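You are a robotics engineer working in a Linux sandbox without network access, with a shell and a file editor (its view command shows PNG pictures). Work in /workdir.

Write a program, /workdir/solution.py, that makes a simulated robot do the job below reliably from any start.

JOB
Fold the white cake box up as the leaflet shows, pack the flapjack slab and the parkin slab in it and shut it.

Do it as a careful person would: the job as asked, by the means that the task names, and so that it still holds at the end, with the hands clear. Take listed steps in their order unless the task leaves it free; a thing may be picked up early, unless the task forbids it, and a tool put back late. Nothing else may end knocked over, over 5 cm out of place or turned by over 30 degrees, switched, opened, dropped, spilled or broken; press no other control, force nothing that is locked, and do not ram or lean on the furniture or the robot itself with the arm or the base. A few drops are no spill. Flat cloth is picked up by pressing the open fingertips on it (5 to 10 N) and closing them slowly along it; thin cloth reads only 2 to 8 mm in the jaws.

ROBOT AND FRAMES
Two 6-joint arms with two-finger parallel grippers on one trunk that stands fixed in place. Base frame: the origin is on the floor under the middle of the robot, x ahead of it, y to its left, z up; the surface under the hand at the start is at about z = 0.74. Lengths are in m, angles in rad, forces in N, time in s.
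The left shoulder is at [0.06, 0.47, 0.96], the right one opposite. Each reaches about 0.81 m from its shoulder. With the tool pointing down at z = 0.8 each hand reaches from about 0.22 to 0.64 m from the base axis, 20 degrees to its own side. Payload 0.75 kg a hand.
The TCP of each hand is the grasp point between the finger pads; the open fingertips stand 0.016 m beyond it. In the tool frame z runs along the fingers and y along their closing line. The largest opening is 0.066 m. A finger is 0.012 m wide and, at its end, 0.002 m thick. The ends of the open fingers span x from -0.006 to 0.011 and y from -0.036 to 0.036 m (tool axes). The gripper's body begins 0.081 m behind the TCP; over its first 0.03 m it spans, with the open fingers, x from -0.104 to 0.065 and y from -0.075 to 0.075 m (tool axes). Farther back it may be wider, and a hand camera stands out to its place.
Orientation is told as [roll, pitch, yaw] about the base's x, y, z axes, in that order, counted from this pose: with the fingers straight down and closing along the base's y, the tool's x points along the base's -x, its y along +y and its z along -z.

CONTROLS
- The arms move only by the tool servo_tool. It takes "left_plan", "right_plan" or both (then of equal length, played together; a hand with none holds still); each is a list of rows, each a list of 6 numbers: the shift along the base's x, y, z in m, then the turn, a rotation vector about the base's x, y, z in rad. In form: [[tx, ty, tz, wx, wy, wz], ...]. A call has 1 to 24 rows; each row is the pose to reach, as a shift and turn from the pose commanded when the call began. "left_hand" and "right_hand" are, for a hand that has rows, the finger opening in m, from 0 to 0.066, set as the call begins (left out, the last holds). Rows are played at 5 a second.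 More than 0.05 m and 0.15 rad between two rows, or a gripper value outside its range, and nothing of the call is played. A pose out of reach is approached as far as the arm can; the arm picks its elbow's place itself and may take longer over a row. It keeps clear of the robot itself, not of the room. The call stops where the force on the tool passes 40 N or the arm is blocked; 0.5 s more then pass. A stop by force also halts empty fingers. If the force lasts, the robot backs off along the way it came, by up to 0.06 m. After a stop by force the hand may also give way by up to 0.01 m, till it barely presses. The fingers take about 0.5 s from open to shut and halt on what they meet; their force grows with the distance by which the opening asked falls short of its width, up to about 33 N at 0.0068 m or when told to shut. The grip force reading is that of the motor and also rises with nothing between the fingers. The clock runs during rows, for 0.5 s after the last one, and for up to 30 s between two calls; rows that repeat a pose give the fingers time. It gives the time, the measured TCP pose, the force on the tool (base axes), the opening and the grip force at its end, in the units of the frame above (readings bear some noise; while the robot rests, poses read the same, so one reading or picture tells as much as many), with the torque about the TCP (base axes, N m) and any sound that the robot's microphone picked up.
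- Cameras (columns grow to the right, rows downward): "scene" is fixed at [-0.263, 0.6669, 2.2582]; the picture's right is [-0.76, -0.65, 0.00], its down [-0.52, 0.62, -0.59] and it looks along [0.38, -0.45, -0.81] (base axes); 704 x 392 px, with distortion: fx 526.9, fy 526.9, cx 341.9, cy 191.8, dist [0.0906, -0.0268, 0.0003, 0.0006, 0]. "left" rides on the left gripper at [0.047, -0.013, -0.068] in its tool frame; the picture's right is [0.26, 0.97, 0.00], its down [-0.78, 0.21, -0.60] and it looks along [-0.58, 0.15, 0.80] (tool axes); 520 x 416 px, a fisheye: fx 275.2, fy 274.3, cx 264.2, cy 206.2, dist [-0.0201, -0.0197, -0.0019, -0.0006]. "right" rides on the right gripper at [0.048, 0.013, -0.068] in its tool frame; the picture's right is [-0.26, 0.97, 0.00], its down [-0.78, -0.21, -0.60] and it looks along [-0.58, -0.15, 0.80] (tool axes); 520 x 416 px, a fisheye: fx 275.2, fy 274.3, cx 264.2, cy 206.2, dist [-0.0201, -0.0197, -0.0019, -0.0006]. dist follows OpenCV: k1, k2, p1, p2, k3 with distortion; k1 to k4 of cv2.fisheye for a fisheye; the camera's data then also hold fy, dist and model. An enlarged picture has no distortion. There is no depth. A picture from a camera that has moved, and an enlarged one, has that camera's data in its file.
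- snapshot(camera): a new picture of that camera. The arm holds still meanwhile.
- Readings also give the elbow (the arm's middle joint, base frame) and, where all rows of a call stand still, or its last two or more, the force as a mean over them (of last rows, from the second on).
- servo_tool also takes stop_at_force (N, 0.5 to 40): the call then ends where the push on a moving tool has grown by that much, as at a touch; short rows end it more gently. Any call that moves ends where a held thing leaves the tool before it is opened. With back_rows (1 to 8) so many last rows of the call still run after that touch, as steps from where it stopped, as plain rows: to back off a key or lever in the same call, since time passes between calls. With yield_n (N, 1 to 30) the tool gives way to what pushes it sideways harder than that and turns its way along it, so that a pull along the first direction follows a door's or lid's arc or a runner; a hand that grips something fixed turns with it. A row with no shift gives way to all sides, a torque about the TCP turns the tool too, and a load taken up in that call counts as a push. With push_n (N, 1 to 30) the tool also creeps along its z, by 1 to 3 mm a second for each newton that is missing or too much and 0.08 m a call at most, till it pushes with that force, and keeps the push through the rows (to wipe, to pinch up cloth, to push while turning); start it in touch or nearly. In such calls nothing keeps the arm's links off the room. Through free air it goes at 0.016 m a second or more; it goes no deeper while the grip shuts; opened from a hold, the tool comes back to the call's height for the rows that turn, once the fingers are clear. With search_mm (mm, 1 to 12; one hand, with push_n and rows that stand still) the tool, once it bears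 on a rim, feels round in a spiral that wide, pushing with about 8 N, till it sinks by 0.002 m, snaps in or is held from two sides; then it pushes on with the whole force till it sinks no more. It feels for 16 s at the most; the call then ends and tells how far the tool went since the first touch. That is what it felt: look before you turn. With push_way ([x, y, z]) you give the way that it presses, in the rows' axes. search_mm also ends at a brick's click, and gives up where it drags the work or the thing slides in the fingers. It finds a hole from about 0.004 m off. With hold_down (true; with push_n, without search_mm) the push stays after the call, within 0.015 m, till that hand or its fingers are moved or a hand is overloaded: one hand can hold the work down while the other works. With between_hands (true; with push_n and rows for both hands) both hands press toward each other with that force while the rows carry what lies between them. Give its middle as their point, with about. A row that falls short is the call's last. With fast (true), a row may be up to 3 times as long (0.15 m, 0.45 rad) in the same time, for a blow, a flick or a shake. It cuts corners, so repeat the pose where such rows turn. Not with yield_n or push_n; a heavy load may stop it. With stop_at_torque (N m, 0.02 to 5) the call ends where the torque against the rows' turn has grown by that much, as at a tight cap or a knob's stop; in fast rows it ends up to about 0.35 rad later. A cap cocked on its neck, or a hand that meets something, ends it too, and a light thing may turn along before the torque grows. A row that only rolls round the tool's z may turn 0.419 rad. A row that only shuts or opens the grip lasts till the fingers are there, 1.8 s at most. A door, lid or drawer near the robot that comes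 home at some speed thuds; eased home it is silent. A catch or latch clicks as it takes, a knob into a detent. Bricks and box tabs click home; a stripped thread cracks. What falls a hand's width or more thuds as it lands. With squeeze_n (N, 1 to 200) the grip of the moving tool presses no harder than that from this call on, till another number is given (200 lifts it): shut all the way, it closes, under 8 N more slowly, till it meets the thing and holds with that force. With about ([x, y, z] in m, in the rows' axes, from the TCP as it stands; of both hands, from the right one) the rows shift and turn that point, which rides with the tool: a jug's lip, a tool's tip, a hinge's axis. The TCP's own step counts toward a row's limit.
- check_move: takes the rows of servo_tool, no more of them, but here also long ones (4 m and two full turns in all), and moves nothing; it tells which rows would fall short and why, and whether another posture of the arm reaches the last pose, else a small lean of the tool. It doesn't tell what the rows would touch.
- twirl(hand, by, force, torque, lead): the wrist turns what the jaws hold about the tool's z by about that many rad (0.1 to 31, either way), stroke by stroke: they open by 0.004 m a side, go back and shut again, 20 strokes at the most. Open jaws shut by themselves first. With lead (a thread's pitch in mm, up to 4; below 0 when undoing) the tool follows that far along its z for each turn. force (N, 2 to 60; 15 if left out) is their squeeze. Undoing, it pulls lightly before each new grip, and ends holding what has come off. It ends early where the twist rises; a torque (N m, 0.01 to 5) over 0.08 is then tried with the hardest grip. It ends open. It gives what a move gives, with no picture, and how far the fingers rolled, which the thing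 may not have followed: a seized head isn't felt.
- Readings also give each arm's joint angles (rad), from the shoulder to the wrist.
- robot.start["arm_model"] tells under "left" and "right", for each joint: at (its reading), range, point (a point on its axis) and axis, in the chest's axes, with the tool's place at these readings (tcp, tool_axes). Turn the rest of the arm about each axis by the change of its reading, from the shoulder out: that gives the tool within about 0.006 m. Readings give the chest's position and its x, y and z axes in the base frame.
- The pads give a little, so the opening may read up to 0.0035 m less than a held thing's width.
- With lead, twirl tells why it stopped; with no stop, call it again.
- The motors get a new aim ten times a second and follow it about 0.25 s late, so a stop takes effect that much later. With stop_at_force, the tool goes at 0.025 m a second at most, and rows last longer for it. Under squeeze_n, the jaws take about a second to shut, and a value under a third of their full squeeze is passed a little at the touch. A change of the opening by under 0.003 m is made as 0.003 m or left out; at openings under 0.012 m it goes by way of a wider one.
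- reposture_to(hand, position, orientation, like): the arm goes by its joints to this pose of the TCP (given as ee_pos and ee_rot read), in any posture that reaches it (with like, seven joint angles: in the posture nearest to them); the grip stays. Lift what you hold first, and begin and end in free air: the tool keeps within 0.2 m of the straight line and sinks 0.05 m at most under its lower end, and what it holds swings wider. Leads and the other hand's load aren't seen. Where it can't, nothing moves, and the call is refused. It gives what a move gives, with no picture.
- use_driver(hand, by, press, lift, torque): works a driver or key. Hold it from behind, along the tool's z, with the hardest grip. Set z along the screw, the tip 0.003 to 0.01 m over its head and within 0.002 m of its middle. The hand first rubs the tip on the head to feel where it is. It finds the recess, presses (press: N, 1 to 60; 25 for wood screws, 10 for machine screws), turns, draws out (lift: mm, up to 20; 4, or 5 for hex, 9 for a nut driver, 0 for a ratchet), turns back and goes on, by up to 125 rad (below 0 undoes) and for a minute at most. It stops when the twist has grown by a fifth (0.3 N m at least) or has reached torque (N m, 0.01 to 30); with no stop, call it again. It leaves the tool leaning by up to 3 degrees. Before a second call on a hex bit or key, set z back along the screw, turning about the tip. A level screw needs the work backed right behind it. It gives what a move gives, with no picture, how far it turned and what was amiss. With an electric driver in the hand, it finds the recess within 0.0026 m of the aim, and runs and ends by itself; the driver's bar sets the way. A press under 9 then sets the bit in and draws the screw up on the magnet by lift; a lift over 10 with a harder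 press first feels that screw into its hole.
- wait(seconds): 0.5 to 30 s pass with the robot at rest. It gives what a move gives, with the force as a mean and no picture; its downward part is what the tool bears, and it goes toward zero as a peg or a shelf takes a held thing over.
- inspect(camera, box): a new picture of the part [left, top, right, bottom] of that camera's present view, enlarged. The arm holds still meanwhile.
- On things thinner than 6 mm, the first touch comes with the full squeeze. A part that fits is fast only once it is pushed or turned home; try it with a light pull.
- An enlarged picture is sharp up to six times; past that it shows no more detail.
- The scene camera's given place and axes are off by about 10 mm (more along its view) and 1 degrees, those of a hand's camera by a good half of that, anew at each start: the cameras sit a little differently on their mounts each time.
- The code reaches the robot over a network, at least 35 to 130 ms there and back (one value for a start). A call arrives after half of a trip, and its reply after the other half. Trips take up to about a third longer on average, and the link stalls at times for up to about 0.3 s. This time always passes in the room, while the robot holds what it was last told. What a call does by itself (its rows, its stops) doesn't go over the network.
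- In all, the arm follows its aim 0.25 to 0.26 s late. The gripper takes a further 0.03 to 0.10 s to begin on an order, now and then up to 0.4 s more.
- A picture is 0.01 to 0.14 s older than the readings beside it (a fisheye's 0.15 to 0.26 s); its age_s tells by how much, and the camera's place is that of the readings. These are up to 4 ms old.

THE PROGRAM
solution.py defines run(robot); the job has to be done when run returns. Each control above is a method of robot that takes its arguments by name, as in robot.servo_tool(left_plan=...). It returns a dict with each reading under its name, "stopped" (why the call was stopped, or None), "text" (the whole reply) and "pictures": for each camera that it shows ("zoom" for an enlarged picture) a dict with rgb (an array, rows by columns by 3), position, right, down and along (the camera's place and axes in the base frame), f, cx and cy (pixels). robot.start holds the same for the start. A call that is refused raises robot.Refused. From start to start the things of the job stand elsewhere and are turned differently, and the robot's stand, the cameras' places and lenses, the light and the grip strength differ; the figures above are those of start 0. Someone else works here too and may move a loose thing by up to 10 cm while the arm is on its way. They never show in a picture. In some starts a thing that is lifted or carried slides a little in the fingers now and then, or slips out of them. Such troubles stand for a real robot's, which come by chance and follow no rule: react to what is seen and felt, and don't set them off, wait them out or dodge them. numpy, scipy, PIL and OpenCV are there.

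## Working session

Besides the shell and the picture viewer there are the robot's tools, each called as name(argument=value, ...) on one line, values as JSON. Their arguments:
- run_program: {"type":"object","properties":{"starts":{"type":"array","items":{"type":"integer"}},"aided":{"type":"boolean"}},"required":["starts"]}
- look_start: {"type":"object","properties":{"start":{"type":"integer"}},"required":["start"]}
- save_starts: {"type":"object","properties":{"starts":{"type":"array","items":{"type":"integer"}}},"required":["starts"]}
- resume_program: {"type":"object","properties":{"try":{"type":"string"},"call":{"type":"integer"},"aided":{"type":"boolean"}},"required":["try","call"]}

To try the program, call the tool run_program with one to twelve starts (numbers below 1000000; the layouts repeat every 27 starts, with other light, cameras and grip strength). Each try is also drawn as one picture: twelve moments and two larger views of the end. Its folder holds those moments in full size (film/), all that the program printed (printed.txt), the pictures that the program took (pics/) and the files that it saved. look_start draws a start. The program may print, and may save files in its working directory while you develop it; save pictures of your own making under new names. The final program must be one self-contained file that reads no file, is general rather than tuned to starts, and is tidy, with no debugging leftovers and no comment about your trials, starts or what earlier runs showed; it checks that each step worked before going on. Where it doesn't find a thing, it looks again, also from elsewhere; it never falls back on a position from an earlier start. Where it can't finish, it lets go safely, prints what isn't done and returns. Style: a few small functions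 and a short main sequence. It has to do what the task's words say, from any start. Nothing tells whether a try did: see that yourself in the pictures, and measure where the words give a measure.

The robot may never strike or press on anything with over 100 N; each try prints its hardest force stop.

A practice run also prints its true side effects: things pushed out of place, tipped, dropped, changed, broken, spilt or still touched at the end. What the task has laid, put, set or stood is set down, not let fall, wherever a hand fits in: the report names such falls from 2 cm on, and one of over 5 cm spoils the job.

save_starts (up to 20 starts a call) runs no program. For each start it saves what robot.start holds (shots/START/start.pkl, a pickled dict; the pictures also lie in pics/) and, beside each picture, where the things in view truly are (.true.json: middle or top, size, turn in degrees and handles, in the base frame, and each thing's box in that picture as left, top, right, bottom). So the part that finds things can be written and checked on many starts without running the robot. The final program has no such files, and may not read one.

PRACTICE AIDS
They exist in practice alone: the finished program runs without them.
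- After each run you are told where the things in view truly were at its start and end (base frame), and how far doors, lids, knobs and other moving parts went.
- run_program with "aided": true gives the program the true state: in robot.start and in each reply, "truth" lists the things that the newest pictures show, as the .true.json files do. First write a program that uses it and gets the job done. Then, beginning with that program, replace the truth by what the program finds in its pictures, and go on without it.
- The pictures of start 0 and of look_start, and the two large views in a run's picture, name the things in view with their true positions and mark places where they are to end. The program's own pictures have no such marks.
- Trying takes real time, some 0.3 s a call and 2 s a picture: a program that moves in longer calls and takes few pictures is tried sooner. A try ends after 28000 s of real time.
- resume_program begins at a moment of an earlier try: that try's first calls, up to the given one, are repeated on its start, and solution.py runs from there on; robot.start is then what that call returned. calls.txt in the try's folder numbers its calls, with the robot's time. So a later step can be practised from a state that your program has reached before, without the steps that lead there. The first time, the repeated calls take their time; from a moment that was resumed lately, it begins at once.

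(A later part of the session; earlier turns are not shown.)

```bash
cd /workdir/dev; cat box.py steps.py
```

```text
# ---------------------------------------------------------------- the box

CARD = 3.0
# Panels of the blank: parent, the way outward from the crease, the crease's place along that way, outline.
# The blank's x runs toward its far side and its y toward the lid; the near panels mirror the far ones.
PANELS = {
    "base": (None, (0, 0), 0, [(81.5, -76.5), (81.5, 76.5)]),
    "far side": ("base", (1, 0), 81.5, [(81.5, -73.3), (130, -73.3), (130, 73.3), (81.5, 73.3)]),
    "far front ear": ("far side", (0, -1), 73.3, [(84.7, -73.3), (84.7, -131.7), (118, -131.7), (128, -111.5), (128, -73.3)]),
    "far back ear": ("far side", (0, 1), 73.3, [(128, 73.3), (128, 108), (118, 127.3), (85, 127.3), (85, 73.3)]),
    "front wall": ("base", (0, -1), 76.5, [(83.3, -124.6), (83.3, -82), (82, -76.5)]),
    "wall top": ("front wall", (0, -1), 124.6, [(79, -131.3), (79, -124.6)]),
    "inner wall": ("wall top", (0, -1), 131.3, [(28.5, -176), (30.5, -179), (60.5, -179), (62.5, -176), (75.5, -176), (79, -131.3)]),
    "back wall": ("base", (0, 1), 76.5, [(82, 76.5), (82, 124.7)]),
    "lid": ("back wall", (0, 1), 124.7, [(78.3, 124.7), (78.3, 130), (77, 130), (77, 259.7), (78.3, 259.7), (78.3, 267.8)]),
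    "far wing": ("lid", (1, 0), 77, [(77, 130), (85.5, 131.3), (93.5, 136.5), (101.5, 145.5), (109.7, 158), (117.7, 173.7), (117.7, 244.5), (77, 260)]),
    "flap": ("lid", (0, 1), 267.8, [(72, 267.8), (61, 306.6)]),
}
for name, (parent, way, place, outline) in list(PANELS.items()):
    mirrored = np.array(outline)[::-1] * (-1, 1)
    if "far" in name:
        PANELS[name] = (parent, way, place, np.array(outline))
        PANELS[name.replace("far", "near")] = (parent.replace("far", "near"), (-way[0], way[1]), place, mirrored)
    else:
        PANELS[name] = (parent, way, place, np.r_[outline, mirrored])
CREASES = [name for name in PANELS if name != "base"]


class Box:
    """The blank's pose and how far each crease is folded (degrees)."""

    def __init__(self, T, angles=None):
        self.pose, self.angles = T, dict(angles or dict.fromkeys(CREASES, 0.0))

    def changed(self, T=None, angles=()):
        return Box(self.pose if T is None else T, {**self.angles, **dict(angles)})

    def place(self, name):
        """Takes a panel's points from the flat blank to where they are now."""
        parent, (x, y), place, _ = PANELS[name]
        if parent is None:
            return self.pose
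        return self.place(parent) @ spin(np.eye(4), (x * place, y * place, CARD / 2), (y, -x, 0), self.angles[name])


def hold(x, y, heading, roll=90):
    """Tool pose on the flat blank that holds the card by its faces, the fingertips at x, y."""
    return tool_at((x, y, CARD / 2), lean(heading, 90, roll))


# ---------------------------------------------------------------- moves of a hand

FRONT, BACK = "right", "left"  # the hands at the box's front and at its lid
SHUT, HARD = 0.0, 200


def at(x, y, yaw, angles=None):
    return Box(on_table(x, y, np.radians(yaw)), angles)


def tipped(box, edge, degrees, angles=()):
    """The box tipped up about the line x = edge of its blank."""
    return box.changed(spin(box.pose, put(box.pose, (edge, 0, 0)), box.pose[:3, 1] * np.sign(edge), degrees), angles)


def down(force):
    return (0, 0, -force)


def path_of(name, grip, *stages):
    """Stops for a hand that holds a panel while the box goes through stages, each a box or (box, push)."""
    stages, stops = [s if isinstance(s, tuple) else (s, FREE) for s in stages], []
    for (a, push_a), (b, push_b) in zip(stages[:1] + stages, stages):
        for t in np.arange(1, 5) / 4 if stops else [1]:
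            box = Box(blend(a.pose, b.pose, t), {k: a.angles[k] + (b.angles[k] - a.angles[k]) * t for k in CREASES})
            stops.append((box.place(name) @ grip, vec(*push_a) * (1 - t) + vec(*push_b) * t))
    return stops


def wrist_for(arm, poses):
    """Of the wrist's two postures at the first pose, the one that keeps farther from the joints' ends along all."""
    def room(q):
        least = joint_room(q)
        for A, B in zip(poses, poses[1:]):
            for t in (0.25, 0.5, 0.75, 1):
                q = arm.joints(blend(A, B, t), q)
                least = min(least, joint_room(q))
        return least

    q = arm.joints(poses[0])
    if q is None:
        raise Failed(f"the {arm.hand} arm cannot reach its work")
    return max(q, flipped(q), key=room)


def park(rig, hand):
    """Stand a hand at its own end of the table, its camera toward the work."""
    rig.posture(hand, pose(lean(SIGN[hand] * 90, 30), (340, -SIGN[hand] * 340, 1040)))


def come(rig, hand, path, opening, back=35, up=90):
    """Bring a free hand to the start of a path: by its joints to above it, then down, then along its fingers."""
    poses = [stop[0] if isinstance(stop, tuple) else stop for stop in path]
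    T = poses[0]
    above = raised(backed(T, back), up)
    rig.posture(hand, above, wrist_for(rig.arms[hand], [above, backed(T, back)] + poses))
    rig.reach(hand, backed(T, back), grip=opening, step=18, within=2.5)
    rig.reach(hand, T, step=8)


def shut(rig, hand, squeeze=HARD):
    """Close the fingers where the hand stands; the opening that is left."""
    arm = rig.arms[hand]
    rig.move(hand, arm.tool(arm.aim), grip=SHUT, hold=4, squeeze_n=squeeze)
    return arm.opening


def leave(rig, hand, opening=50, back=55, up=70):
    """Open the fingers and draw the hand back along them, then up."""
    arm = rig.arms[hand]
    T = arm.tool(arm.aim)
    rig.move(hand, (T, FREE), grip=opening, hold=3)
    rig.move(hand, backed(T, back), raised(backed(T, back), up), step=15)


# ---------------------------------------------------------------- folding

def pinch_ear(rig, box, x, tilt):
    """Raise a front ear off the table: one fingertip presses it by its crease, the other lifts its end."""
    opening, inner = 58, vec(8.3 if tilt > 0 else -1.5, 29, 15)
    T = box.pose @ tool_at((x, -78.5, CARD - 0.3), rx(np.radians(1.9)) @ lean(0, tilt), inner)
    rig.posture(FRONT, raised(T, 100), rig.arms[FRONT].joints(T, REST))
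    rig.reach(FRONT, raised(T, 25), grip=opening, step=18, within=4)
    rig.reach(FRONT, raised(T, 7), step=6)
    rig.move(FRONT, T, (T, down(19)), step=4, hold=1);note(rig,FRONT,'pressed',inner)
    rig.move(FRONT, T, grip=42, squeeze_n=10, hold=5);note(rig,FRONT,'shut',inner)
    T = T @ pose(p=(0, (opening - rig.arms[FRONT].opening) / 2, 0))
    crease = put(box.pose, (0, -73.3, CARD / 2))
    rig.move(FRONT, *[(spin(T, crease, -box.pose[:3, 0], a), down(p)) for a, p in ((15, 19), (30, 17), (42, 14), (55, 12))], hold=12);note(rig,FRONT,'rolled',inner)
    T = rig.arms[FRONT].tool(rig.arms[FRONT].aim)
    rig.move(FRONT, (T, down(6)), grip=OPEN, hold=2)
    rig.move(FRONT, (raised(T, 8), FREE), raised(T, 100), step=15)


def roll_side(rig, helper, hand, showing, rolling):
    """The helper tips the blank up; the other hand takes the side that then sticks up and rolls it over till it sets."""
    come(rig, helper, showing, 52)
    shut(rig, helper);note(rig,helper,'shut',TIP,1)
    rig.move(helper, *showing, step=14)
    come(rig, hand, rolling, 60, back=50, up=10);note(rig,hand,'at side',TIP,1)
    shut(rig, hand)
    leave(rig, helper, OPEN, back=60, up=10)
    park(rig, helper)
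    rig.move(hand, *rolling[:13], step=8);note(rig,hand,'90',TIP,1)
    rig.move(hand, *rolling[13:-4], step=8)
    rig.call("wait", seconds=12);note(rig,hand,'top',TIP,1)
    rig.move(hand, *rolling[-4:], step=8)
    leave(rig, hand)
    park(rig, hand)


def fold_far_side(rig, box):
    box = box.changed(angles={"far front ear": 38})
    flat = at(345, 80, 0, box.angles)
    showing = path_of("far front ear", hold(107, -106, 90, 90), box, tipped(box, -130, 12), tipped(flat, -130, 40), tipped(flat, -130, 70))
    rolling = path_of("far side", hold(98, 38, 180, -90), *[
        (tipped(flat, -130, tip, {"far side": fold}), down(push))
        for tip, fold, push in ((68, 0, 0), (55, 30, 3), (30, 60, 3), (0, 90, 6), (0, 115, 7), (0, 139, 8), (0, 88, 2))])
    roll_side(rig, FRONT, BACK, showing, rolling)


def fold_near_side(rig, box):
    box = box.changed(angles={"near front ear": 42})
    flat = at(317, 15, 0, box.angles)
    showing = path_of("near front ear", hold(-107, -106, 110, 90), box, tipped(box, 118, 20), tipped(flat, 118, 42))
    rolling = path_of("near side", hold(-98, 42, 0, 90), *[
        (tipped(at(x, y, 0, box.angles), 118, tip, {"near side": fold}), down(push))
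        for x, y, tip, fold, push in ((317, 15, 40, 0, 0), (325, 30, 34, 32, 3), (345, 70, 18, 62, 3), (365, 110, 0, 90, 6),
                                      (365, 110, 0, 115, 7), (365, 110, 0, 139, 8), (365, 110, 0, 88, 2))])
    roll_side(rig, FRONT, BACK, showing, rolling)
```

```bash
cd /workdir/dev; cat steps2.py steps3.py slab.py dbg.py e18.py
```

```text
def holding_side(box, angle):
    return path_of("near side", hold(-99, 15, -32, -90), box.changed(angles={"near side": angle}))[0][0]


def steady(rig, box, goal):
    """The back hand takes the near side, slides the box to goal and presses it down there."""
    path = [holding_side(box, box.angles["near side"]), holding_side(goal, 90)]
    come(rig, BACK, path, 40, back=50, up=30)
    shut(rig, BACK)
    rig.move(BACK, path[1], (path[1], down(12)), step=12)


def ear_sweep(box, name, R, top):
    """Stops for shut fingers that sweep an ear round by its top edge."""
    x, y = np.sign(PANELS[name][3][0])
    stops = []
    for angle in np.linspace(box.angles[name] - 15, top, 8):
        frame = box.changed(angles={name: angle}).place(name)
        point = put(frame, (x * 128, y * 103, -10.5))
        stops.append((tool_at(point, box.pose[:3, :3] @ R, vec(2.4, 0, 1)), frame[:3, 2] * np.clip(angle / 40, 0, 3)))
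    return stops


def fold_ear(rig, hand, box, name, R, top=135):
    stops = ear_sweep(box, name, R, top)
    come(rig, hand, stops, SHUT, back=0, up=50)
    rig.move(hand, *stops[1:], step=8)
    rig.call("wait", seconds=6);note(rig,hand,'swept',TIP,1)
    rig.move(hand, stops[5], (stops[4][0], FREE), raised(stops[4][0], 50), step=10)


def fold_front_ears(rig, box):
    goal = at(375, 10, 0, {**box.angles, "near side": 90})
    steady(rig, box, goal)
    for name, heading in (("far front ear", 90), ("near front ear", 115)):
        fold_ear(rig, FRONT, goal, name, lean(heading, 25))


def chain_stop(box, wall, roll, tilt, opening, force):
    """The inner fingertip on the inner wall, with the front wall and the two creases of its top at these angles."""
    frame = box.changed(angles={"front wall": wall, "wall top": roll, "inner wall": roll}).place("inner wall")
    R = box.pose[:3, :3] @ rx(np.radians(tilt)) @ DOWN
    return tool_at(put(frame, (0, -164, 0)), R, TIP + (0, opening / 2 + 1, 0)), frame[:3, 2] * force


def roll_front(rig, box):
    lifted = box.changed(spin(box.pose, put(box.pose, (0, 76.5, 0)), -box.pose[:3, 0], 9))
    T = chain_stop(box, 0, 0, 48, 0, 0)[0]
    under = raised(T, 8)
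    rig.move(BACK, (holding_side(box, 90), FREE), holding_side(lifted, 90))
    come(rig, FRONT, [box.pose @ pose(p=(0, -35, 0)) @ inv(box.pose) @ under, chain_stop(box, 90, 90, 0, 8, 0)], SHUT, back=15, up=60);note(rig,FRONT,'before',TIP,1)
    rig.move(FRONT, under, chain_stop(lifted, 20, 4, 48, 0, 1), step=8);note(rig,FRONT,'scooped',TIP,1)
    rig.play({BACK: rig.line(BACK, [holding_side(box, 90), (holding_side(box, 90), down(14))], 4),
              FRONT: rig.line(FRONT, [chain_stop(box, 45, 11, 42, 0, 3)], 6)});note(rig,FRONT,'lowered',TIP,1)
    rig.move(FRONT, chain_stop(box, 55, 14, 38, 44, 3), grip=44, step=9, hold=1)
    rig.move(FRONT, *[chain_stop(box, wall, roll, tilt, 44, force) for wall, roll, tilt, force in
                      ((75, 19, 30, 4), (90, 25, 24, 5), (91, 35, 18, 6), (91, 45, 12, 6), (90, 55, 5, 6))], step=5)
    rig.move(FRONT, chain_stop(box, 90, 65, 0, 35, 6), grip=35, squeeze_n=HARD, step=5)


def press(rig, hand, box, x, y, R, force):
    """Hold the card down with the shut fingertips."""
    T = box.pose @ tool_at((x, y, CARD), R, min(TIP_CORNERS, key=lambda c: (R @ c)[2]))
    come(rig, hand, [raised(T, 8)], SHUT, back=0, up=70)
    rig.move(hand, T, (T, down(force)), step=4)


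TIP_CORNERS = [vec(x, y, 15) for x in (-1.5, 8.3) for y in (-1.8, 1.8)]


def turning_up(box, name, along, length, slant, roll, top, force):
    """Stops for a fingertip that catches a flat panel's edge, lifts it and pushes it over to the angle top."""
    _, way, place, _ = PANELS[name]
    out = vec(*way, 0)
    side = np.cross((0, 0, 1), out)
    R = turn(side * np.radians(10)) @ turn(out * np.radians(slant)) @ lean(np.degrees(np.arctan2(out[1], out[0])), 0, roll)
    finger = min([vec(x, y, 15) for x in (-1.5, 8.3) for y in (-25, 25)], key=lambda c: (R @ c)[2])

    def stop(reach, height, inward, downward):
        T = box.pose @ tool_at(out * (place + reach) + np.abs(side) * along + (0, 0, height), R, finger)
        return T, box.pose[:3, :3] @ -(out * inward + (0, 0, downward))

    stops = [stop(length + 9, 7, 0, 0), stop(length + 9, 0, 0, 3), stop(length, 0, 2, 3), stop(length, 0, force, 1)]
    stops += [stop(length * np.cos(a), length * np.sin(a), force, -force * np.sin(2 * a) / 4) for a in np.radians([15, 30, 45])]
    for a in np.radians(np.linspace(90, top, 5)):
        push = force * a / 1.9
        stops.append(stop(0.7 * length * np.cos(a) + 1.5 * np.sin(a), 1.5 + 0.7 * length * np.sin(a) - 1.5 * np.cos(a), push * np.sin(a), -push * np.cos(a)))
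    return stops


def turn_up(rig, hand, stops):
    come(rig, hand, stops, 50, back=0, up=60)
    rig.move(hand, *stops[1:4], step=3);note(rig,hand,'edge',TIP,1)
    rig.move(hand, *stops[4:6], step=4);note(rig,hand,'30',TIP,1)
    rig.move(hand, *stops[6:8], step=5);note(rig,hand,'90',TIP,1)
    rig.move(hand, *stops[8:], step=5)
    rig.call("wait", seconds=8);note(rig,hand,'top',TIP,1)
    back = blend(stops[6][0], stops[7][0], 0.4)
    rig.move(hand, (stops[9][0], stops[9][1] / 3), (stops[7][0], FREE), back, raised(back, 70), step=8)


def front_grip(box):
    return box.pose @ tool_at((0, -73.2, 22), DOWN)


def seat_tabs(rig, box):
    T = box.pose @ tool_at((0, -72, 51), lean(90, 0))
    come(rig, FRONT, [raised(T, 10)], SHUT, back=0, up=50)
    rig.move(FRONT, T, (T, down(20)), step=4, hold=3);note(rig,FRONT,'seat',TIP,1)
    rig.move(FRONT, (T, FREE), raised(T, 50), step=10)


def fold_back_ears(rig, box):
    goal = at(350, -90, 0, box.angles)
    come(rig, FRONT, [front_grip(box), front_grip(goal)], 40, back=40, up=30)
    shut(rig, FRONT)
    rig.move(FRONT, front_grip(goal), (front_grip(goal), down(12)), step=12)
    for name, heading in (("far back ear", -70), ("near back ear", -110)):
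        fold_ear(rig, BACK, goal, name, lean(heading, 30))
    leave(rig, FRONT, 40, 45, 30)
    park(rig, BACK)
    park(rig, FRONT)


# ---------------------------------------------------------------- the slabs

def slab_grip(rig, hand, slab, height):
    """Of the two upright grips across a slab, the one that suits the wrist."""
    options = [slab @ tool_at((0, 0, height), lean(heading, 0)) for heading in (0, 180)]
    return max(options, key=lambda T: joint_room(rig.arms[hand].joints(T)) - abs(rig.arms[hand].joints(T)[5]))


def shift_slab(rig, hand, slab, x, y):
    T = slab_grip(rig, hand, slab, 5)
    goal = tool_at((x, y, TABLE + 5), lean(0, 0))
    come(rig, hand, [T], OPEN, back=35, up=40)
    shut(rig, hand, 4);note(rig,hand,'slab')
    rig.move(hand, raised(T, 10), raised(goal, 10), step=15, hold=2);note(rig,hand,'carried')
    rig.move(hand, goal, hold=2)
    leave(rig, hand, OPEN, back=30, up=50)


import pickle,base64,traceback
np.set_printoptions(precision=1,suppress=True,linewidth=220)
LOC={'':(0,0),'left lid wing':(-95.3,199.4),'right lid wing':(95.3,199.4),'lid':(0,196.3),'left back ear':(-105.4,100.3),'right back ear':(105.4,100.3),'back wall':(0,100.8),'lid flap':(0,287.2),'right front ear':(105.5,-102.3),'left front ear':(-105.5,-102.3),'front wall':(0,-100.8),'left side':(-105.7,0),'right side':(105.7,0),'wall top':(0,-128.1),'inner wall':(0,-155.1)}
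SHORT={'left lid wing':'Lw','right lid wing':'Rw','lid':'lid','left back ear':'Lb','right back ear':'Rb','back wall':'back','lid flap':'flap','right front ear':'Rf','left front ear':'Lf','front wall':'front','left side':'L','right side':'R','wall top':'top','inner wall':'inner'}
def true_flat(T):
    D={t['name'][15:]:t['centre'][:2] for t in T if t['name'].startswith('white') and 'centre' in t}
    A=np.array([LOC[k] for k in D]);B=np.array(list(D.values()))*1000;a=A-A.mean(0);b=B-B.mean(0)
    th=np.arctan2((a[:,0]*b[:,1]-a[:,1]*b[:,0]).sum(),(a*b).sum())
    return on_table(*(B.mean(0)-rz(th)[:2,:2]@A.mean(0)),th)
class Spy:
    def __init__(s,robot,n=0): s.robot=robot;s.start=robot.start;s.Refused=robot.Refused;s.n=n;s.log=[];s.last=robot.start
    def __getattr__(s,name):
        def f(**k):
            s.n+=1;r=getattr(s.robot,name)(**k);s.last=r
            s.log.append((s.n,name,k,{a:(v if a!='pictures' else {n:{a:b for a,b in p.items() if a!='rgb'} for n,p in v.items()}) for a,v in r.items()}))
            if name=='servo_tool':
                extra=[l for l in r['text'].split('\n') if not l.startswith(('time','left_','right_','chest','left joints','right joints'))]
                extra=[l[:200] for l in extra if not l.startswith('stops so far')]
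                if extra: print('   NOTE',s.n,extra)
            return r
        return f
def checkpoint(rig,name):
    d={k:v for k,v in rig.__dict__.items() if k not in('robot','arms','scene0')};d['arms']={h:dict(a.__dict__) for h,a in rig.arms.items()};d['heard']=''
    if 'state' in d: d['state']=(d['state'].pose,d['state'].angles)
    pickle.dump((rig.robot.n,d),open(f'ck_{name}.pkl','wb'));print('CHECKPOINT',name,rig.robot.n)
def begin(robot):
    if 'RESUME' not in globals():
        rig=Rig(Spy(robot));rig.scene0=View(robot.start['pictures']['scene']);return rig
    n,d=pickle.loads(base64.b64decode(RESUME));d=dict(d);rig=Rig.__new__(Rig);rig.robot=Spy(robot,n);rig.arms={}
    for h,a in d.pop('arms').items(): rig.arms[h]=Arm.__new__(Arm);rig.arms[h].push=np.zeros(3);rig.arms[h].__dict__.update(a)
    if 'state' in d: d['state']=Box(*d['state'])
    rig.__dict__.update(d);rig.scene0=rig.picture('scene');return rig
def truth(rig,tag='',cams=('scene',),width=None):
    A={};b=None
    for c in cams:
        if c=='scene':
            u=rig.scene0.project(put(rig.box,(0,30,40)));w=width or rig.scene0.focal[0]*620/np.linalg.norm(rig.scene0.pose[:3,3]-rig.box[:3,3]);w=min(w,700);h=w*392/704
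            u=np.clip(u,(w/2,h/2),(704-w/2,392-h/2));rig.picture('scene',[int(u[0]-w/2),int(u[1]-h/2),int(u[0]+w/2),int(u[1]+h/2)])
        else: rig.picture(c)
        for t in rig.robot.last.get('truth',[]):
            if 'now' in t and t['name'][15:] in SHORT: A[SHORT[t['name'][15:]]]=t['now']
            if t['name']=='white cake box': b=t;rig.true_box=on_table(t['centre'][0]*1000,t['centre'][1]*1000,np.radians(t['yaw']))
    print(rig.robot.n,tag,'|',' '.join(f'{k}={A[k]:.1f}' for k in('L','R','Lf','Rf','front','top','inner','Lb','Rb','back','lid','Lw','Rw','flap') if k in A and abs(A[k])>0.6),'|',b and (b['centre'],b['yaw'],b['tilt']))
    return A,b
def show(rig,h,tag='',part=TIP):
    a=rig.arms[h];B=inv(rig.box)
    print(rig.robot.n,tag,h,'tip',put(B@a.tool(),part),'aim',put(B@a.tool(a.aim),part),'F',B[:3,:3]@a.force,'open %.1f'%a.opening)
def guarded(f):
    def run(robot):
        rig=begin(robot)
        try: f(rig)
        except Exception: traceback.print_exc(file=__import__('sys').stdout)
        pickle.dump(rig.robot.log,open('log.pkl','wb'))
    return run
NAMES={'far side':'right side','near side':'left side','far front ear':'right front ear','near front ear':'left front ear','far back ear':'right back ear','near back ear':'left back ear','far wing':'right lid wing','near wing':'left lid wing','flap':'lid flap','base':''}
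def true_state(T,box):
    D={t['name'][15:]:t for t in T if t['name'].startswith('white')};key=lambda n:NAMES.get(n,n)
    box=box.changed(angles={n:D[key(n)]['now'] for n in CREASES if 'now' in D.get(key(n),{})})
    N=[n for n in PANELS if 'centre' in D.get(key(n),{})];b0=box.changed(np.eye(4))
    A=np.array([put(b0.place(n),(*LOC[key(n)],1.5)) for n in N]);B=np.array([D[key(n)]['centre'] for n in N])*1000
    if len(N)<3: return box
    R=Rotation.align_vectors(B-B.mean(0),A-A.mean(0))[0].as_matrix();T=pose(R,B.mean(0)-R@A.mean(0))
    if R[2,2]>.9995 and abs(T[2,3]-740)<2: T=on_table(*T[:2,3],np.arctan2(R[1,0],R[0,0]))
    return box.changed(T)
def peek(rig,tag='',cams=HANDS):
    T=[]
    for c in cams:
        if c=='scene':
            u=rig.scene0.project(put(rig.state.pose,(0,30,60)));w=min(rig.scene0.focal[0]*700/np.linalg.norm(rig.scene0.pose[:3,3]-rig.state.pose[:3,3]),700);h=w*392/704
            u=np.clip(u,(w/2,h/2),(704-w/2,392-h/2));rig.picture('scene',[int(u[0]-w/2),int(u[1]-h/2),int(u[0]+w/2),int(u[1]+h/2)])
        else: rig.picture(c)
        T+=rig.robot.last.get('truth',[])
    b=rig.state=true_state(T,rig.state);seen={t['name'][15:] for t in T if 'now' in t}
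    print(rig.robot.n,tag,'|',' '.join(f"{SHORT[NAMES.get(k,k)]}={v:.0f}{'' if NAMES.get(k,k) in seen else '?'}" for k,v in b.angles.items() if abs(v)>1),'|',b.pose[:3,3]-(0,0,740),np.degrees(turn_of(b.pose[:3,:3])))
    return b
def note(rig,h,tag,part=TIP,cam=0):
    a=rig.arms[h];r=rig.robot.last;g,m=r.get(h+'_gripper_force'),r.get(h+'_moment')
    if cam: peek(rig,tag,HANDS)
    print('   ',rig.robot.n,tag,h[0],put(inv(rig.state.pose)@a.tool(),part),'off',put(a.tool(),part)-put(a.tool(a.aim),part),'F',a.force,'M',m,'w %.1f'%a.opening,g)
def true_slab(rig,h,name):
    rig.picture('scene');T=list(rig.robot.last['truth']);rig.picture(h);T+=rig.robot.last['truth']
    t=[t for t in T if t['name'].startswith(name)][0];print(t)
    return on_table(t['centre'][0]*1000,t['centre'][1]*1000,np.radians(t['yaw']))
@guarded
def run(rig):
    box=at(375,11,0,{**rig.state.angles,'near side':90})
    roll_front(rig,box);checkpoint(rig,'r65')
    def P(w,z,tilt=0): return box.pose@tool_at((0,-78,z),rx(np.radians(tilt))@DOWN,TIP-(0,w/2,0))
    rig.move(FRONT,(P(28,15),down(2)),grip=28,step=5);note(rig,FRONT,'28',TIP,1)
    rig.move(FRONT,(P(20,10),FREE),grip=0,step=5,hold=3);note(rig,FRONT,'low',TIP,1)
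    for t in (6,12,18):
        rig.move(FRONT,P(rig.arms[FRONT].opening,10,t),step=5,hold=2);note(rig,FRONT,f'tilt {t}',TIP,1)
    rig.move(FRONT,P(rig.arms[FRONT].opening,10,0),step=5,hold=2);note(rig,FRONT,f'tilt 0',TIP,1)
    leave(rig,FRONT,30);park(rig,FRONT);b=peek(rig,'front');checkpoint(rig,'front')
```

```bash
cd /workdir/dev; cat chk.py c5.py lib.py mont.py mk.py; cat see.py track.py flat.py
```

```text
import sys
for m in ('core','box'): exec(open(f'/workdir/dev/{m}.py').read())
from scipy.spatial import cKDTree
np.set_printoptions(precision=0,suppress=True,linewidth=220)
def cuboid(x,y,z,d=9):
    g=[np.linspace(a,b,max(2,int(abs(b-a)/d)+1)) for a,b in (x,y,z)];P=np.stack(np.meshgrid(*g,indexing='ij'),-1);m=np.ones(P.shape[:3],bool);m[1:-1,1:-1,1:-1]=0;return P[m]
def fingers(w):
    out=[]
    for d in np.arange(0,81,4.):
        x0,x1=-1.5-min(d,65)*.352,8.3+min(d,55)*.204;y0=d*.094;y1=1.8+min(d,55)*.422
        for s in(-1,1): out+=[(x,s*(w/2+y),15-d) for x in np.linspace(x0,x1,4) for y in(y0,y1)]
    return np.array(out)
def body(h):
    s=SIGN[h]
    return np.r_[cuboid((-20,20),(-75,75),(-106,-81)),cuboid((40,64),(s*13-13,s*13+13),(-99,-72)),cuboid((20,45),(-10,10),(-110,-90)),cuboid((-116,-65),(-21,21),(-143,-100)),cuboid((-65,-40),(-12,12),(-130,-110)),cuboid((-40,12),(-30,30),(-138,-106)),cuboid((-22,22),(-26,26),(-220,-138))]
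BODY={h:body(h) for h in HANDS}
def links(h,q):
    s=SIGN[h];up=rz(s*q[0])@ry(q[1]);e=SHOULDER[h]+up@UPPER_ARM;w=e+FOREARM*(up@ry(q[2]-np.pi/2))[:,0];c=np.linspace(e,w,20)
    return np.concatenate([c+26*d for d in np.r_[np.eye(3),-np.eye(3)]])
def card_dist(box,P,skip=()):
    best=(999,'')
    for n,(_,_,_,o) in PANELS.items():
        if n in skip: continue
        Q=put(inv(box.place(n)),P);z=abs(Q[:,2]-1.5)-1.5;k=np.where(z<min(best[0],40))[0]
        lo,hi=o.min(0),o.max(0);d=np.linalg.norm(np.maximum(np.maximum(lo-Q[k,:2],Q[k,:2]-hi),0),axis=1)
        if len(k):
            m=np.hypot(d,np.maximum(z[k],0)).min()
            if m<best[0]: best=(m,n)
    return best
def card_points(box): return np.concatenate([put(box.place(n),np.c_[o,np.full(len(o),1.5)]) for n,(_,_,_,o) in PANELS.items()])
def leaflet(P,foot): return (foot+0.6*(P[:,2]-TABLE)-P[:,0]).min()*.86
def plate(P): return np.hypot(np.maximum(P[:,0]-172,0),np.maximum(np.maximum(P[:,2]-833,768-P[:,2]),0)).min()
LIM=dict(reach=30,room=10,j5=15,table=15,plate=35,leaf=25,card=10,fcard=3,hands=35,bleaf=20,bplate=20)
def check(tag,seq,foot=540,verbose=False,quiet=False):
    """seq: list of (box, {hand:(T,w,skip)})"""
    W={};last={}
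    def low(k,v,i,note=''):
        if k not in W or v<W[k][0]: W[k]=(v,i,note)
    Q={h:[] for h in HANDS}
    for i,(box,H) in enumerate(seq):
        pts={}
        for h,(T,w,skip) in H.items():
            if h in last and h in seq[i-1][1]:
                for t in (.2,.4,.6,.8):
                    q=inverse(h,blend(seq[i-1][1][h][0],T,t),last[h])
                    if q is not None: last[h]=q;low(h[0].upper()+'j5',abs(np.degrees(q[4])),i)
            q=inverse(h,T,last.get(h,np.array([.9,.5,1.2,0,.6,0])));c=h[0].upper()
            wr=np.linalg.norm(T[:3,3]-HAND*T[:3,2]-SHOULDER[h]);low(c+'reach',590-wr,i)
            B=put(T,BODY[h]);F=put(T,fingers(w));A=np.r_[B,F]
            if q is not None:
                r=np.minimum(q-JOINT_RANGE[:,0],JOINT_RANGE[:,1]-q);low(c+'room',np.degrees(r.min()),i,'j%d'%(r.argmin()+1));last[h]=q;Q[h].append(q);A=np.r_[A,links(h,q)];low(c+'j5',abs(np.degrees(q[4])),i)
            low(c+'table',B[:,2].min()-TABLE,i);low(c+'tip',F[:,2].min()-TABLE,i);low(c+'plate',plate(A),i);low(c+'leaf',leaflet(A,foot),i);pts[h]=A
            if box is not None:
                d,n=card_dist(box,B);low(c+'card',d,i,n);d,n=card_dist(box,F,skip);low(c+'fcard',d,i,n)
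        if len(pts)==2: low('hands',cKDTree(pts['left']).query(pts['right'])[0].min(),i)
        if box is not None: P=card_points(box);low('bleaf',leaflet(P,foot),i);low('bplate',plate(P),i);low('bz',P[:,2].min()-TABLE-1.5,i)
    sc={k:v/LIM.get(k,LIM.get(k[1:])) for k,(v,i,n) in W.items() if k in LIM or k[1:] in LIM}
    if quiet: return -np.log(np.exp(-5*np.array(list(sc.values()))).sum())/5
    print(tag,' '.join(f'{k}={v:.0f}@{i}{n}' for k,(v,i,n) in W.items() if sc.get(k,9)<1.6))
    if verbose:
        for h in HANDS:
            if Q[h]: print('   ',h,np.degrees(Q[h][0]),np.degrees(Q[h][-1]))
    return W

def optimise(tag,f,x0,sd,n=260,foot=540,seed=0):
    rng=np.random.default_rng(seed);x=np.array(x0,float);sd=np.array(sd,float);best=check('',f(*x),foot,quiet=True)
    for i in range(n):
        y=x+sd*rng.normal(size=len(x))*(rng.random(len(x))<.5)*(1-.8*i/n);v=check('',f(*y),foot,quiet=True)
        if v>best: x,best=y,v
    check(f'{tag} {best:.2f} {x}',f(*x),foot,True);return x
F,K='right','left';ALL=list(PANELS)
def at(x,y,yaw,angles={}): return Box(on_table(x,y,np.radians(yaw))).changed(angles=angles)
def tilted(b,point,axis,deg,angles={}): return b.changed(b.pose@spin(np.eye(4),point,axis,deg),angles)
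exec(open('/workdir/dev/chk.py').read())
_at=at
for f in ('steps','steps2','steps3'): exec(open(f+'.py').read())
at=_at
A={k:90 for k in CREASES if 'side' in k or 'front' in k or k in('wall top','inner wall')}
b=at(350,-90,0,A)
for n,hd in (("far back ear",-70), ("near back ear",-110)):
    check(n,[(b,{F:(front_grip(b),10,ALL),K:(T,0,[n])}) for T,p in ear_sweep(b,n,lean(hd,30),135)],verbose=True)
b=b.changed(angles={'far back ear':78,'near back ear':78})
for name,sl,al,L,px,py in (('far wing',-25,225,40.7,-20,150),('near wing',25,225,40.7,20,150),('flap',0,0,38.8,0,150)):
  for roll in (90,-90):
    S=turning_up(b,name,al,L,sl,roll,155,9)
    check(f'{name} {roll}',[(b,{F:(b.pose@tool_at((px,py,3),lean(90,22)),0,['lid']),K:(T,50,[name,'lid'])}) for T,p in S],verbose=True)
print(S[1][0][:3,2],turning_up(b,'far wing',225,40.7,-25,90,155,9)[1][0][:3,2]*100)
import sys,pickle,glob,os,json,time
for m in ('core','see','box','track'): exec(open(f'/workdir/dev/{m}.py').read())
np.set_printoptions(precision=2,suppress=True,linewidth=200)
def load(f):
    d=json.load(open(f[:-4]+'.json'));d['rgb']=cv2.imread(f)[...,::-1].copy();return View(d)
def arms(run):
    n,d=pickle.load(open(sorted(glob.glob(glob.glob('/workdir/runs/'+run+'*')[0]+'/ck_*.pkl'))[0],'rb'));A={}
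    for h in HANDS: A[h]=Arm.__new__(Arm);A[h].__dict__.update(d['arms'][h])
    return A,d
def shots(run):
    """(call number, hand, view, reply, last readings) of each hand picture of a run"""
    R=glob.glob(f'/workdir/runs/{run}*')[0];log=pickle.load(open(R+'/log.pkl','rb'));out=[]
    for h in HANDS:
        S=[];last=None
        for n,name,k,r in log:
            if 'left_ee_pos' in r: last=r
            if name=='snapshot' and k['camera']==h: S.append((n,r,last))
        fs=[f for f in sorted(glob.glob(R+f'/pics/*_{h}.png')) if '000_' not in f];fs=fs[len(fs)-len(S):]
        for (n,r,last),f in zip(S,fs):
            v=load(f);v.file=f;v.hand=h;v.n=n;v.reply=r;v.last=last
            v.q=inverse(h,v.given@inv(MOUNT[h]),np.delete(last[h+'_joint angles'],2) if last else REST);out.append(v)
    return sorted(out,key=lambda v:v.n)
def overlay(v,box,cam,s=1.5,found=None):
    im=cv2.resize(v.rgb[...,::-1],None,fx=s,fy=s,interpolation=cv2.INTER_CUBIC).copy();idx,p,u,n=silhouette(v,box,cam)
    for i,a in zip(idx,u): cv2.circle(im,tuple(np.int32(((a+.5)*s-.5)*8)),9,(0,0,255) if found is None or i not in found else (0,160,0),-1,cv2.LINE_AA,3)
    cv2.putText(im,str(getattr(v,'n','')),(5,18),0,.6,(0,255,255),2);return im
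def sheet(ims,cols):
    ims=list(ims)+[ims[0]*0]*(-len(ims)%cols);cv2.imwrite('/tmp/m.png',np.vstack([np.hstack(ims[i:i+cols]) for i in range(0,len(ims),cols)]))
import sys,glob,cv2,numpy as np,os
def mont(fs,cols,out='/tmp/m.png',scale=1):
    ims=[cv2.imread(f) for f in fs]
    h=max(i.shape[0] for i in ims);w=max(i.shape[1] for i in ims)
    W=np.zeros((h*((len(ims)+cols-1)//cols),w*cols,3),np.uint8)
    for k,(i,f) in enumerate(zip(ims,fs)):
        i=i.copy();cv2.putText(i,os.path.basename(f)[:-4],(5,18),0,0.6,(0,255,255),2)
        W[k//cols*h:k//cols*h+i.shape[0],k%cols*w:k%cols*w+i.shape[1]]=i
    if scale!=1: W=cv2.resize(W,None,fx=scale,fy=scale,interpolation=cv2.INTER_AREA)
    cv2.imwrite(out,W)
if __name__=='__main__':
    run=sorted(glob.glob('/workdir/runs/*'),key=os.path.getmtime)[-1] if sys.argv[1]=='last' else glob.glob('/workdir/runs/'+sys.argv[1]+'*')[0]
    fs=[f for f in sorted(glob.glob(run+'/pics/'+sys.argv[2]+'.png')) if not os.path.basename(f).startswith('000')]
    if len(sys.argv)>5: fs=eval('fs['+sys.argv[5]+']')
    print(run,len(fs));mont(fs,int(sys.argv[3]),scale=float(sys.argv[4]) if len(sys.argv)>4 else 1)
#!/usr/bin/env python3
import sys,glob,base64,pickle,os
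os.chdir('/workdir/dev');src=''
for a in sys.argv[1:]:
    if a.startswith('@'):
        run,name=a[1:].split(':');f=glob.glob(f'/workdir/runs/{run}*/ck_{name}.pkl');assert len(f)==1,f
        raw=open(f[0],'rb').read();src+=f'\nRESUME={base64.b64encode(raw)!r}\n'
        import pickletools
        n=[arg for op,arg,_ in pickletools.genops(raw) if op.name.startswith('BININT')][0]
        print('resume',f[0].split('/')[3],n)
    else: src+=open(a+'.py').read()
open('../solution.py','w').write(src);compile(src,'s','exec')


# ---------------------------------------------------------------- edges

def peak(score, slope):
    """Index (with fraction) of the best score in each row."""
    k, i = np.clip(score.argmax(1), 1, score.shape[1] - 2), np.arange(len(score))
    a, b, c = slope[i, k - 1], slope[i, k], slope[i, k + 1]
    return k + np.clip(0.5 * (a - c) / np.minimum(a - 2 * b + c, -1e-3), -1, 1)


def fit(residuals, start, scale, soft):
    return least_squares(residuals, start, x_scale=scale, loss="cauchy", f_scale=soft, max_nfev=12).x


FINGER_EDGES = np.array([[18.27, 22.32, -33.87], [8.33, 1.77, 14.8], [8.33, 0, 14.8], [-1.53, -0.07, 14.8], [-24.26, 6.09, -49.71]])
MOUNT_SPREAD = vec(6, 6, 6, 0.007, 0.007, 0.007)


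def find_mount(arm, views):
    """The hand camera's true place on the gripper, from the outline of the open fingers."""
    points, tangents = [], []
    for s in (-1, 1):
        V = (FINGER_EDGES + (0, arm.opening / 2, 0)) * (1, s, 1)
        for a, ts in ((0, np.linspace(0.1, 0.95, 14)), (2, np.linspace(0.25, 0.75, 4)), (3, np.linspace(0.05, 0.85, 16))):
            points += [V[a] + (V[a + 1] - V[a]) * t for t in ts]
            tangents += [unit(V[a + 1] - V[a]) * s] * len(ts)
    points, tangents, x = np.array(points), np.array(tangents), np.zeros(6)

    def camera(x):
        return pose(turn(x[3:]) @ MOUNT[arm.hand][:3, :3], MOUNT[arm.hand][:3, 3] + x[:3])

    for span in (40, 30, 16, 8, 4, 3):
        u, n = views[0].across(points, tangents, camera(x))
        offsets = np.arange(-span - 1, span + 1.1, 0.5)
        light = np.max([np.nan_to_num(v.colours(u[:, None] + offsets[:, None] * n[:, None])).max(2) for v in views], 0)
        slope = light[:, 4:] - light[:, :-4]
        score = slope * (light[:, :-4] < 0.7 * light[:, 4:]) * (np.minimum.accumulate(light, 1)[:, :-4] < 70)
        found, good = u + (offsets[2] + peak(score, slope) / 2)[:, None] * n, score.max(1) > 20
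        x = fit(lambda x: np.r_[((views[0].project(points, camera(x)) - found) * n).sum(1)[good], x / MOUNT_SPREAD * span / 8],
                x, MOUNT_SPREAD, span / 5)
    miss = np.abs(((views[0].project(points, camera(x)) - found) * n).sum(1))
    return camera(x), np.mean(good & (miss < 0.7))


# ---------------------------------------------------------------- finding the box in pictures

SLOTS = [np.array([(26.5, -72), (26.5, -67.5), (63.5, -67.5), (63.5, -72)]) + (shift, 0) for shift in (0, -90)]


def along_outline(outline, spacing, inset):
    """Points along an anticlockwise outline, with their outward normals."""
    rows = []
    for a, b in zip(outline, np.roll(outline, -1, 0)):
        length = np.linalg.norm(b - a)
        for t in np.arange(inset, length - inset + 1e-6, spacing):
            rows.append([*(a + (b - a) * t / length), 0, (b[1] - a[1]) / length, (a[0] - b[0]) / length, 0])
    return np.array(rows).reshape(-1, 6)


RIMS = {name: along_outline(panel[3], 4, 3) for name, panel in PANELS.items()}
RIMS["base"] = np.concatenate([RIMS["base"]] + [along_outline(slot, 4, 2.2) for slot in SLOTS])
RIM = np.concatenate(list(RIMS.values()))
RIM_PANEL = np.concatenate([np.full(len(rim), k) for k, rim in enumerate(RIMS.values())])


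def places(box):
    return np.array([box.place(name) for name in PANELS])


def carry(frames, points):
    """Each point by its own frame."""
    return np.einsum("nij,nj->ni", frames[:, :3, :3], points) + frames[:, :3, 3]


def shadow(view, box, camera):
    """Which pixels the card covers."""
    def paint(name, outline, value):
        flat = along_outline(outline, 6, 0)[:, :3] + (0, 0, CARD / 2)
        cv2.fillPoly(mask, [np.int32(view.project(put(box.place(name), flat), camera) * 8)], value, shift=3)

    mask = np.zeros(view.rgb.shape[:2], np.uint8)
    paint("base", PANELS["base"][3], 1)
    for slot in SLOTS:
        paint("base", slot, 0)
    for name in CREASES:
        paint(name, PANELS[name][3], 1)
    return mask


def silhouette(view, box, camera):
    """The rim points that should stand against the background: index, flat point, pixel and outward normal."""
    frames = places(box)
    eye = np.array([put(inv(T), camera[:3, 3]) for T in frames])[RIM_PANEL]
    points = RIM[:, :3].copy()
    points[:, 2] = CARD * ((eye[:, 2] > CARD / 2) != (((eye - points) * RIM[:, 3:]).sum(1) > 0))
    frames = frames[RIM_PANEL]
    here = carry(frames, points)
    u, n = view.across(here, carry(frames, points + np.cross((0, 0, 1), RIM[:, 3:])) - here, camera)
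    n *= np.sign(((view.project(carry(frames, points + RIM[:, 3:]), camera) - u) * n).sum(1))[:, None]
    beyond = u[:, None] + vec(2, 4, 6)[:, None] * n[:, None]
    covered = map_coordinates(shadow(view, box, camera), [beyond[..., 1], beyond[..., 0]], order=0, cval=1).any(1)
    keep = np.flatnonzero(~covered & (unit(put(inv(camera), here))[:, 2] > 0.45))
    return keep, points[keep], u[keep], n[keep]


def card_edges(view, u, n, span):
    """Along each normal: offsets, and how much the picture there looks like a step from card to wood."""
    offsets = np.arange(-span - 2.5, span + 2.6, 0.5)
    colours = np.nan_to_num(view.colours(u[:, None] + offsets[:, None] * n[:, None]))
    red, blue = colours[..., 0], colours[..., 2]
    pale = blue / (red + 1)
    step = np.maximum(blue[:, 4:-6] - blue[:, 6:-4], 0) / (blue[:, :-10] + 1)
    likely = (pale[:, :-10] > 0.72) & (blue[:, :-10] > 70) & (pale[:, 10:] < 0.72) & (red[:, 10:] > 35) & (blue[:, 10:] < 0.75 * blue[:, :-10])
    return offsets[5:-5], (step * likely / 0.15) ** 2


def align(model, views, spread, blurs, x=None):
    """Fit model(x) -> (box, camera poses) to the card's edges in the views; spread is the prior's deviation.
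    Returns x, its deviation, and for each view the rim points that were looked for and those that were found."""
    x = np.zeros(len(spread)) if x is None else x
    for blur in blurs:
        box, cameras = model(x)
        trials = [(places(b), c) for b, c in (model(x + d) for d in np.diag(spread * 0.01))]
        lines = []
        for k, view in enumerate(views):
            index, points, u, n = silhouette(view, box, cameras[k])
            J = np.array([((view.project(carry(f[RIM_PANEL[index]], points), c[k]) - u) * n).sum(1) for f, c in trials]).T * 100
            offsets, likely = card_edges(view, u, n, np.ceil(3 * blur + 1))
            lines.append((index, J, likely))
        J, likely = np.concatenate([l[1] for l in lines]), np.concatenate([l[2] for l in lines])
        likely /= np.maximum(likely.sum(1, keepdims=True), 2)
        change = np.zeros(len(x))
        for _ in range(6):
            chance = likely * np.exp(-0.5 * ((offsets - (J @ change)[:, None]) / blur) ** 2)
            total = chance.sum(1)
            weight, target = total / (total + 0.05), chance @ offsets / (total + 1e-9)
            trust = J.T * weight / (1.5 * blur) ** 2
            information = trust @ J + np.eye(len(x))
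            change = np.linalg.solve(information, trust @ target - x / spread)
        x = x + change * spread
    found = np.split(weight > 0.5, np.cumsum([len(l[0]) for l in lines])[:-1])
    return x, np.sqrt(np.diag(np.linalg.inv(information))) * spread, [(l[0], l[0][f]) for l, f in zip(lines, found)]


HALF=np.array([(0,-176),(28.5,-176),(30.5,-179),(60.5,-179),(62.5,-176),(75.5,-176),(79,-131.3),(79,-124.6),(83.3,-124.6),(83.3,-82),(82,-76.5),(82,-73.3),(84.7,-73.3),(84.7,-131.7),(118,-131.7),(128,-111.5),(128,-73.3),(130,-73.3),(130,73.3),(128,73.3),(128,108),(118,127.3),(85,127.3),(85,73.3),(82,73.3),(82,124.7),(78.3,124.7),(78.3,130),(85.5,131.3),(93.5,136.5),(101.5,145.5),(109.7,158),(117.7,173.7),(117.7,244.5),(78.3,259.7),(78.3,267.8),(72,267.8),(61,306.6),(0,306.6)])
OUTLINE=np.r_[HALF,HALF[-2:0:-1]*[-1,1]]
CARD=2.7
def _samples():
    P=[];N=[]
    for a,b in zip(OUTLINE,np.roll(OUTLINE,-1,0)):
        l=np.linalg.norm(b-a);n=np.array([b[1]-a[1],a[0]-b[0]])/l
        if l<9 or (81<abs(a[0]+b[0])/2<86 and abs(n[0])>.9): continue
        m=max(1,int(l/4)-1)
        for t in (np.arange(m)+1)/(m+1): P.append([*(a+(b-a)*t),0]);N.append([*n,0])
    return np.array(P),np.array(N)
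SP,SN=_samples()
def flat_edges(view,cam,span):
    """cam: camera pose in the blank's frame"""
    P=SP.copy();P[:,2]=CARD*(((cam[:3,3]-P)*SN).sum(1)<0)
    u,n=view.across(P,np.cross([0,0,1],SN),cam)
    s=np.arange(-span-3,span+3.1,.5);C=view.colours(u[:,None]+s[:,None]*n[:,None]);B=C[...,2];R=C[...,0];r=B/(R+1)
    g=np.nan_to_num(B[:,5:-7]-B[:,7:-5]);ok=(r[:,:-12]>0.75)&(B[:,:-12]>80)&(r[:,12:]<0.72)&(R[:,12:]>50)&(B[:,12:]<0.7*B[:,:-12])
    sc=g*ok*np.exp(-(s[6:-6]/span)**2);good=(sc.max(1)>4)&(put(inv(cam),P)[:,2]>10)
    return P[good],(u+(s[6]+peak(sc,g)/2)[:,None]*n)[good],n[good]
def flat_fit(view,box,spread=vec(10,10,10,.06,.06,.06),spans=(45,30,20,12,6,3)):
    x=np.zeros(6);C=inv(box)@view.pose
    for span in spans:
        P,U,n=flat_edges(view,C@nudge(x),span)
        x=fit(lambda x:np.r_[((view.project(P,C@nudge(x))-U)*n).sum(1),x/spread*span/6],x,spread,span/5)
    e=((view.project(P,C@nudge(x))-U)*n).sum(1);ok=abs(e)<1.2
    return P[ok],U[ok],n[ok]
ARM_SPREAD=np.r_[8,8,4,np.radians([.7,.7,.7,1,1,1,3,3,1.5])]
def fit_arm(arm,views,box):
    def miss(x): return np.concatenate([((v.project(v.edges[0],inv(box)@arm.tool(v.q,x)@arm.mount)-v.edges[1])*v.edges[2]).sum(1) for v in views])
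    for soft in (10,2,1):
        arm.error=fit(lambda x:np.r_[miss(x),x/ARM_SPREAD*0.9],arm.error,ARM_SPREAD,soft)
    return np.median(abs(miss(arm.error)))
def park_pose(h): return pose(lean(0,0),(330,-SIGN[h]*480,1030))
def look_poses(arm,box):
    s=SIGN[arm.hand];out=[]
    for heading,tilt,roll,dist,y in((58,15,0,230,-20),(100,25,70,190,0),(100,35,120,170,-30),(20,25,120,180,20),(20,20,-100,180,0),(75,25,-120,180,20),(90,15,-60,220,0)):
        R=lean(s*heading,tilt,s*roll);look=R@unit(vec(-0.3,0,0.95));target=put(box,(0,30,0))+vec(0,-s*y,0)
        T=tool_at(target-look*dist,R,MOUNT[arm.hand][:3,3]);T[2,3]=max(T[2,3],810)
        if joint_room(arm.joints(T))>0.12: out.append(T)
    return out
def calibrate(rig,box):
    for h in HANDS:
        arm=rig.arms[h];views=[]
        for T in look_poses(arm,box):
            tr=rig.swing(h,T);rig.play({h:tr+tr[-1:]*2},rest=True);arm.learn_sag()
            views.append(rig.picture(h))
        arm.mount,q=find_mount(arm,views)
        for v in views: v.pose=arm.tool(v.q)@arm.mount;v.edges=flat_fit(v,box)
        m=fit_arm(arm,views,box)
        for v in views: v.edges=flat_fit(v,box,spans=(4,3)) if not setattr(v,'pose',arm.tool(v.q)@arm.mount) else None
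        m=fit_arm(arm,views,box)
        print(h,'mount',q,len(views),[len(v.edges[0]) for v in views],'px',round(m,2),np.round(arm.error[:3],1),np.round(np.degrees(arm.error[3:]),1))
        rig.play({h:rig.swing(h,park_pose(h))},rest=True);arm.learn_sag()
```

```bash
cd /workdir; ls; ls start0 start0/pics; ls tries 2>/dev/null | tail -5; ls runs 2>/dev/null | tail
```

```text
dev
pics
runs
shots
solution.py
start0
start0:
pics

start0/pics:
000_left.json
000_left.png
000_right.json
000_right.png
000_scene.json
000_scene.png
024_start11
025_start11
026_start11
027_start11
028_start11
029_start11
030_start11
031_start11
032_start11
033_start11
```

```bash
cd /workdir/dev; ls ../runs/033_start11 ../runs/033_start11/pics ../pics | head -60; python3 mont.py 033 '*' 3 0.8 -6:
```

```text
../pics:

../runs/033_start11:
calls.txt
ck_front.pkl
ck_r65.pkl
film
film.png
log.pkl
pics
printed.txt
solution.py

../runs/033_start11/pics:
240_scene.json
240_scene.png
245_left.json
245_left.png
246_right.json
246_right.png
248_left.json
248_left.png
249_right.json
249_right.png
251_left.json
251_left.png
252_right.json
252_right.png
258_left.json
258_left.png
259_right.json
259_right.png
261_left.json
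261_left.png
262_right.json
262_right.png
264_left.json
264_left.png
265_right.json
265_right.png
267_left.json
267_left.png
268_right.json
268_right.png
270_left.json
270_left.png
271_right.json
271_right.png
273_left.json
273_left.png
274_right.json
274_right.png
278_left.json
278_left.png
279_right.json
279_right.png
/workdir/runs/033_start11 6
```

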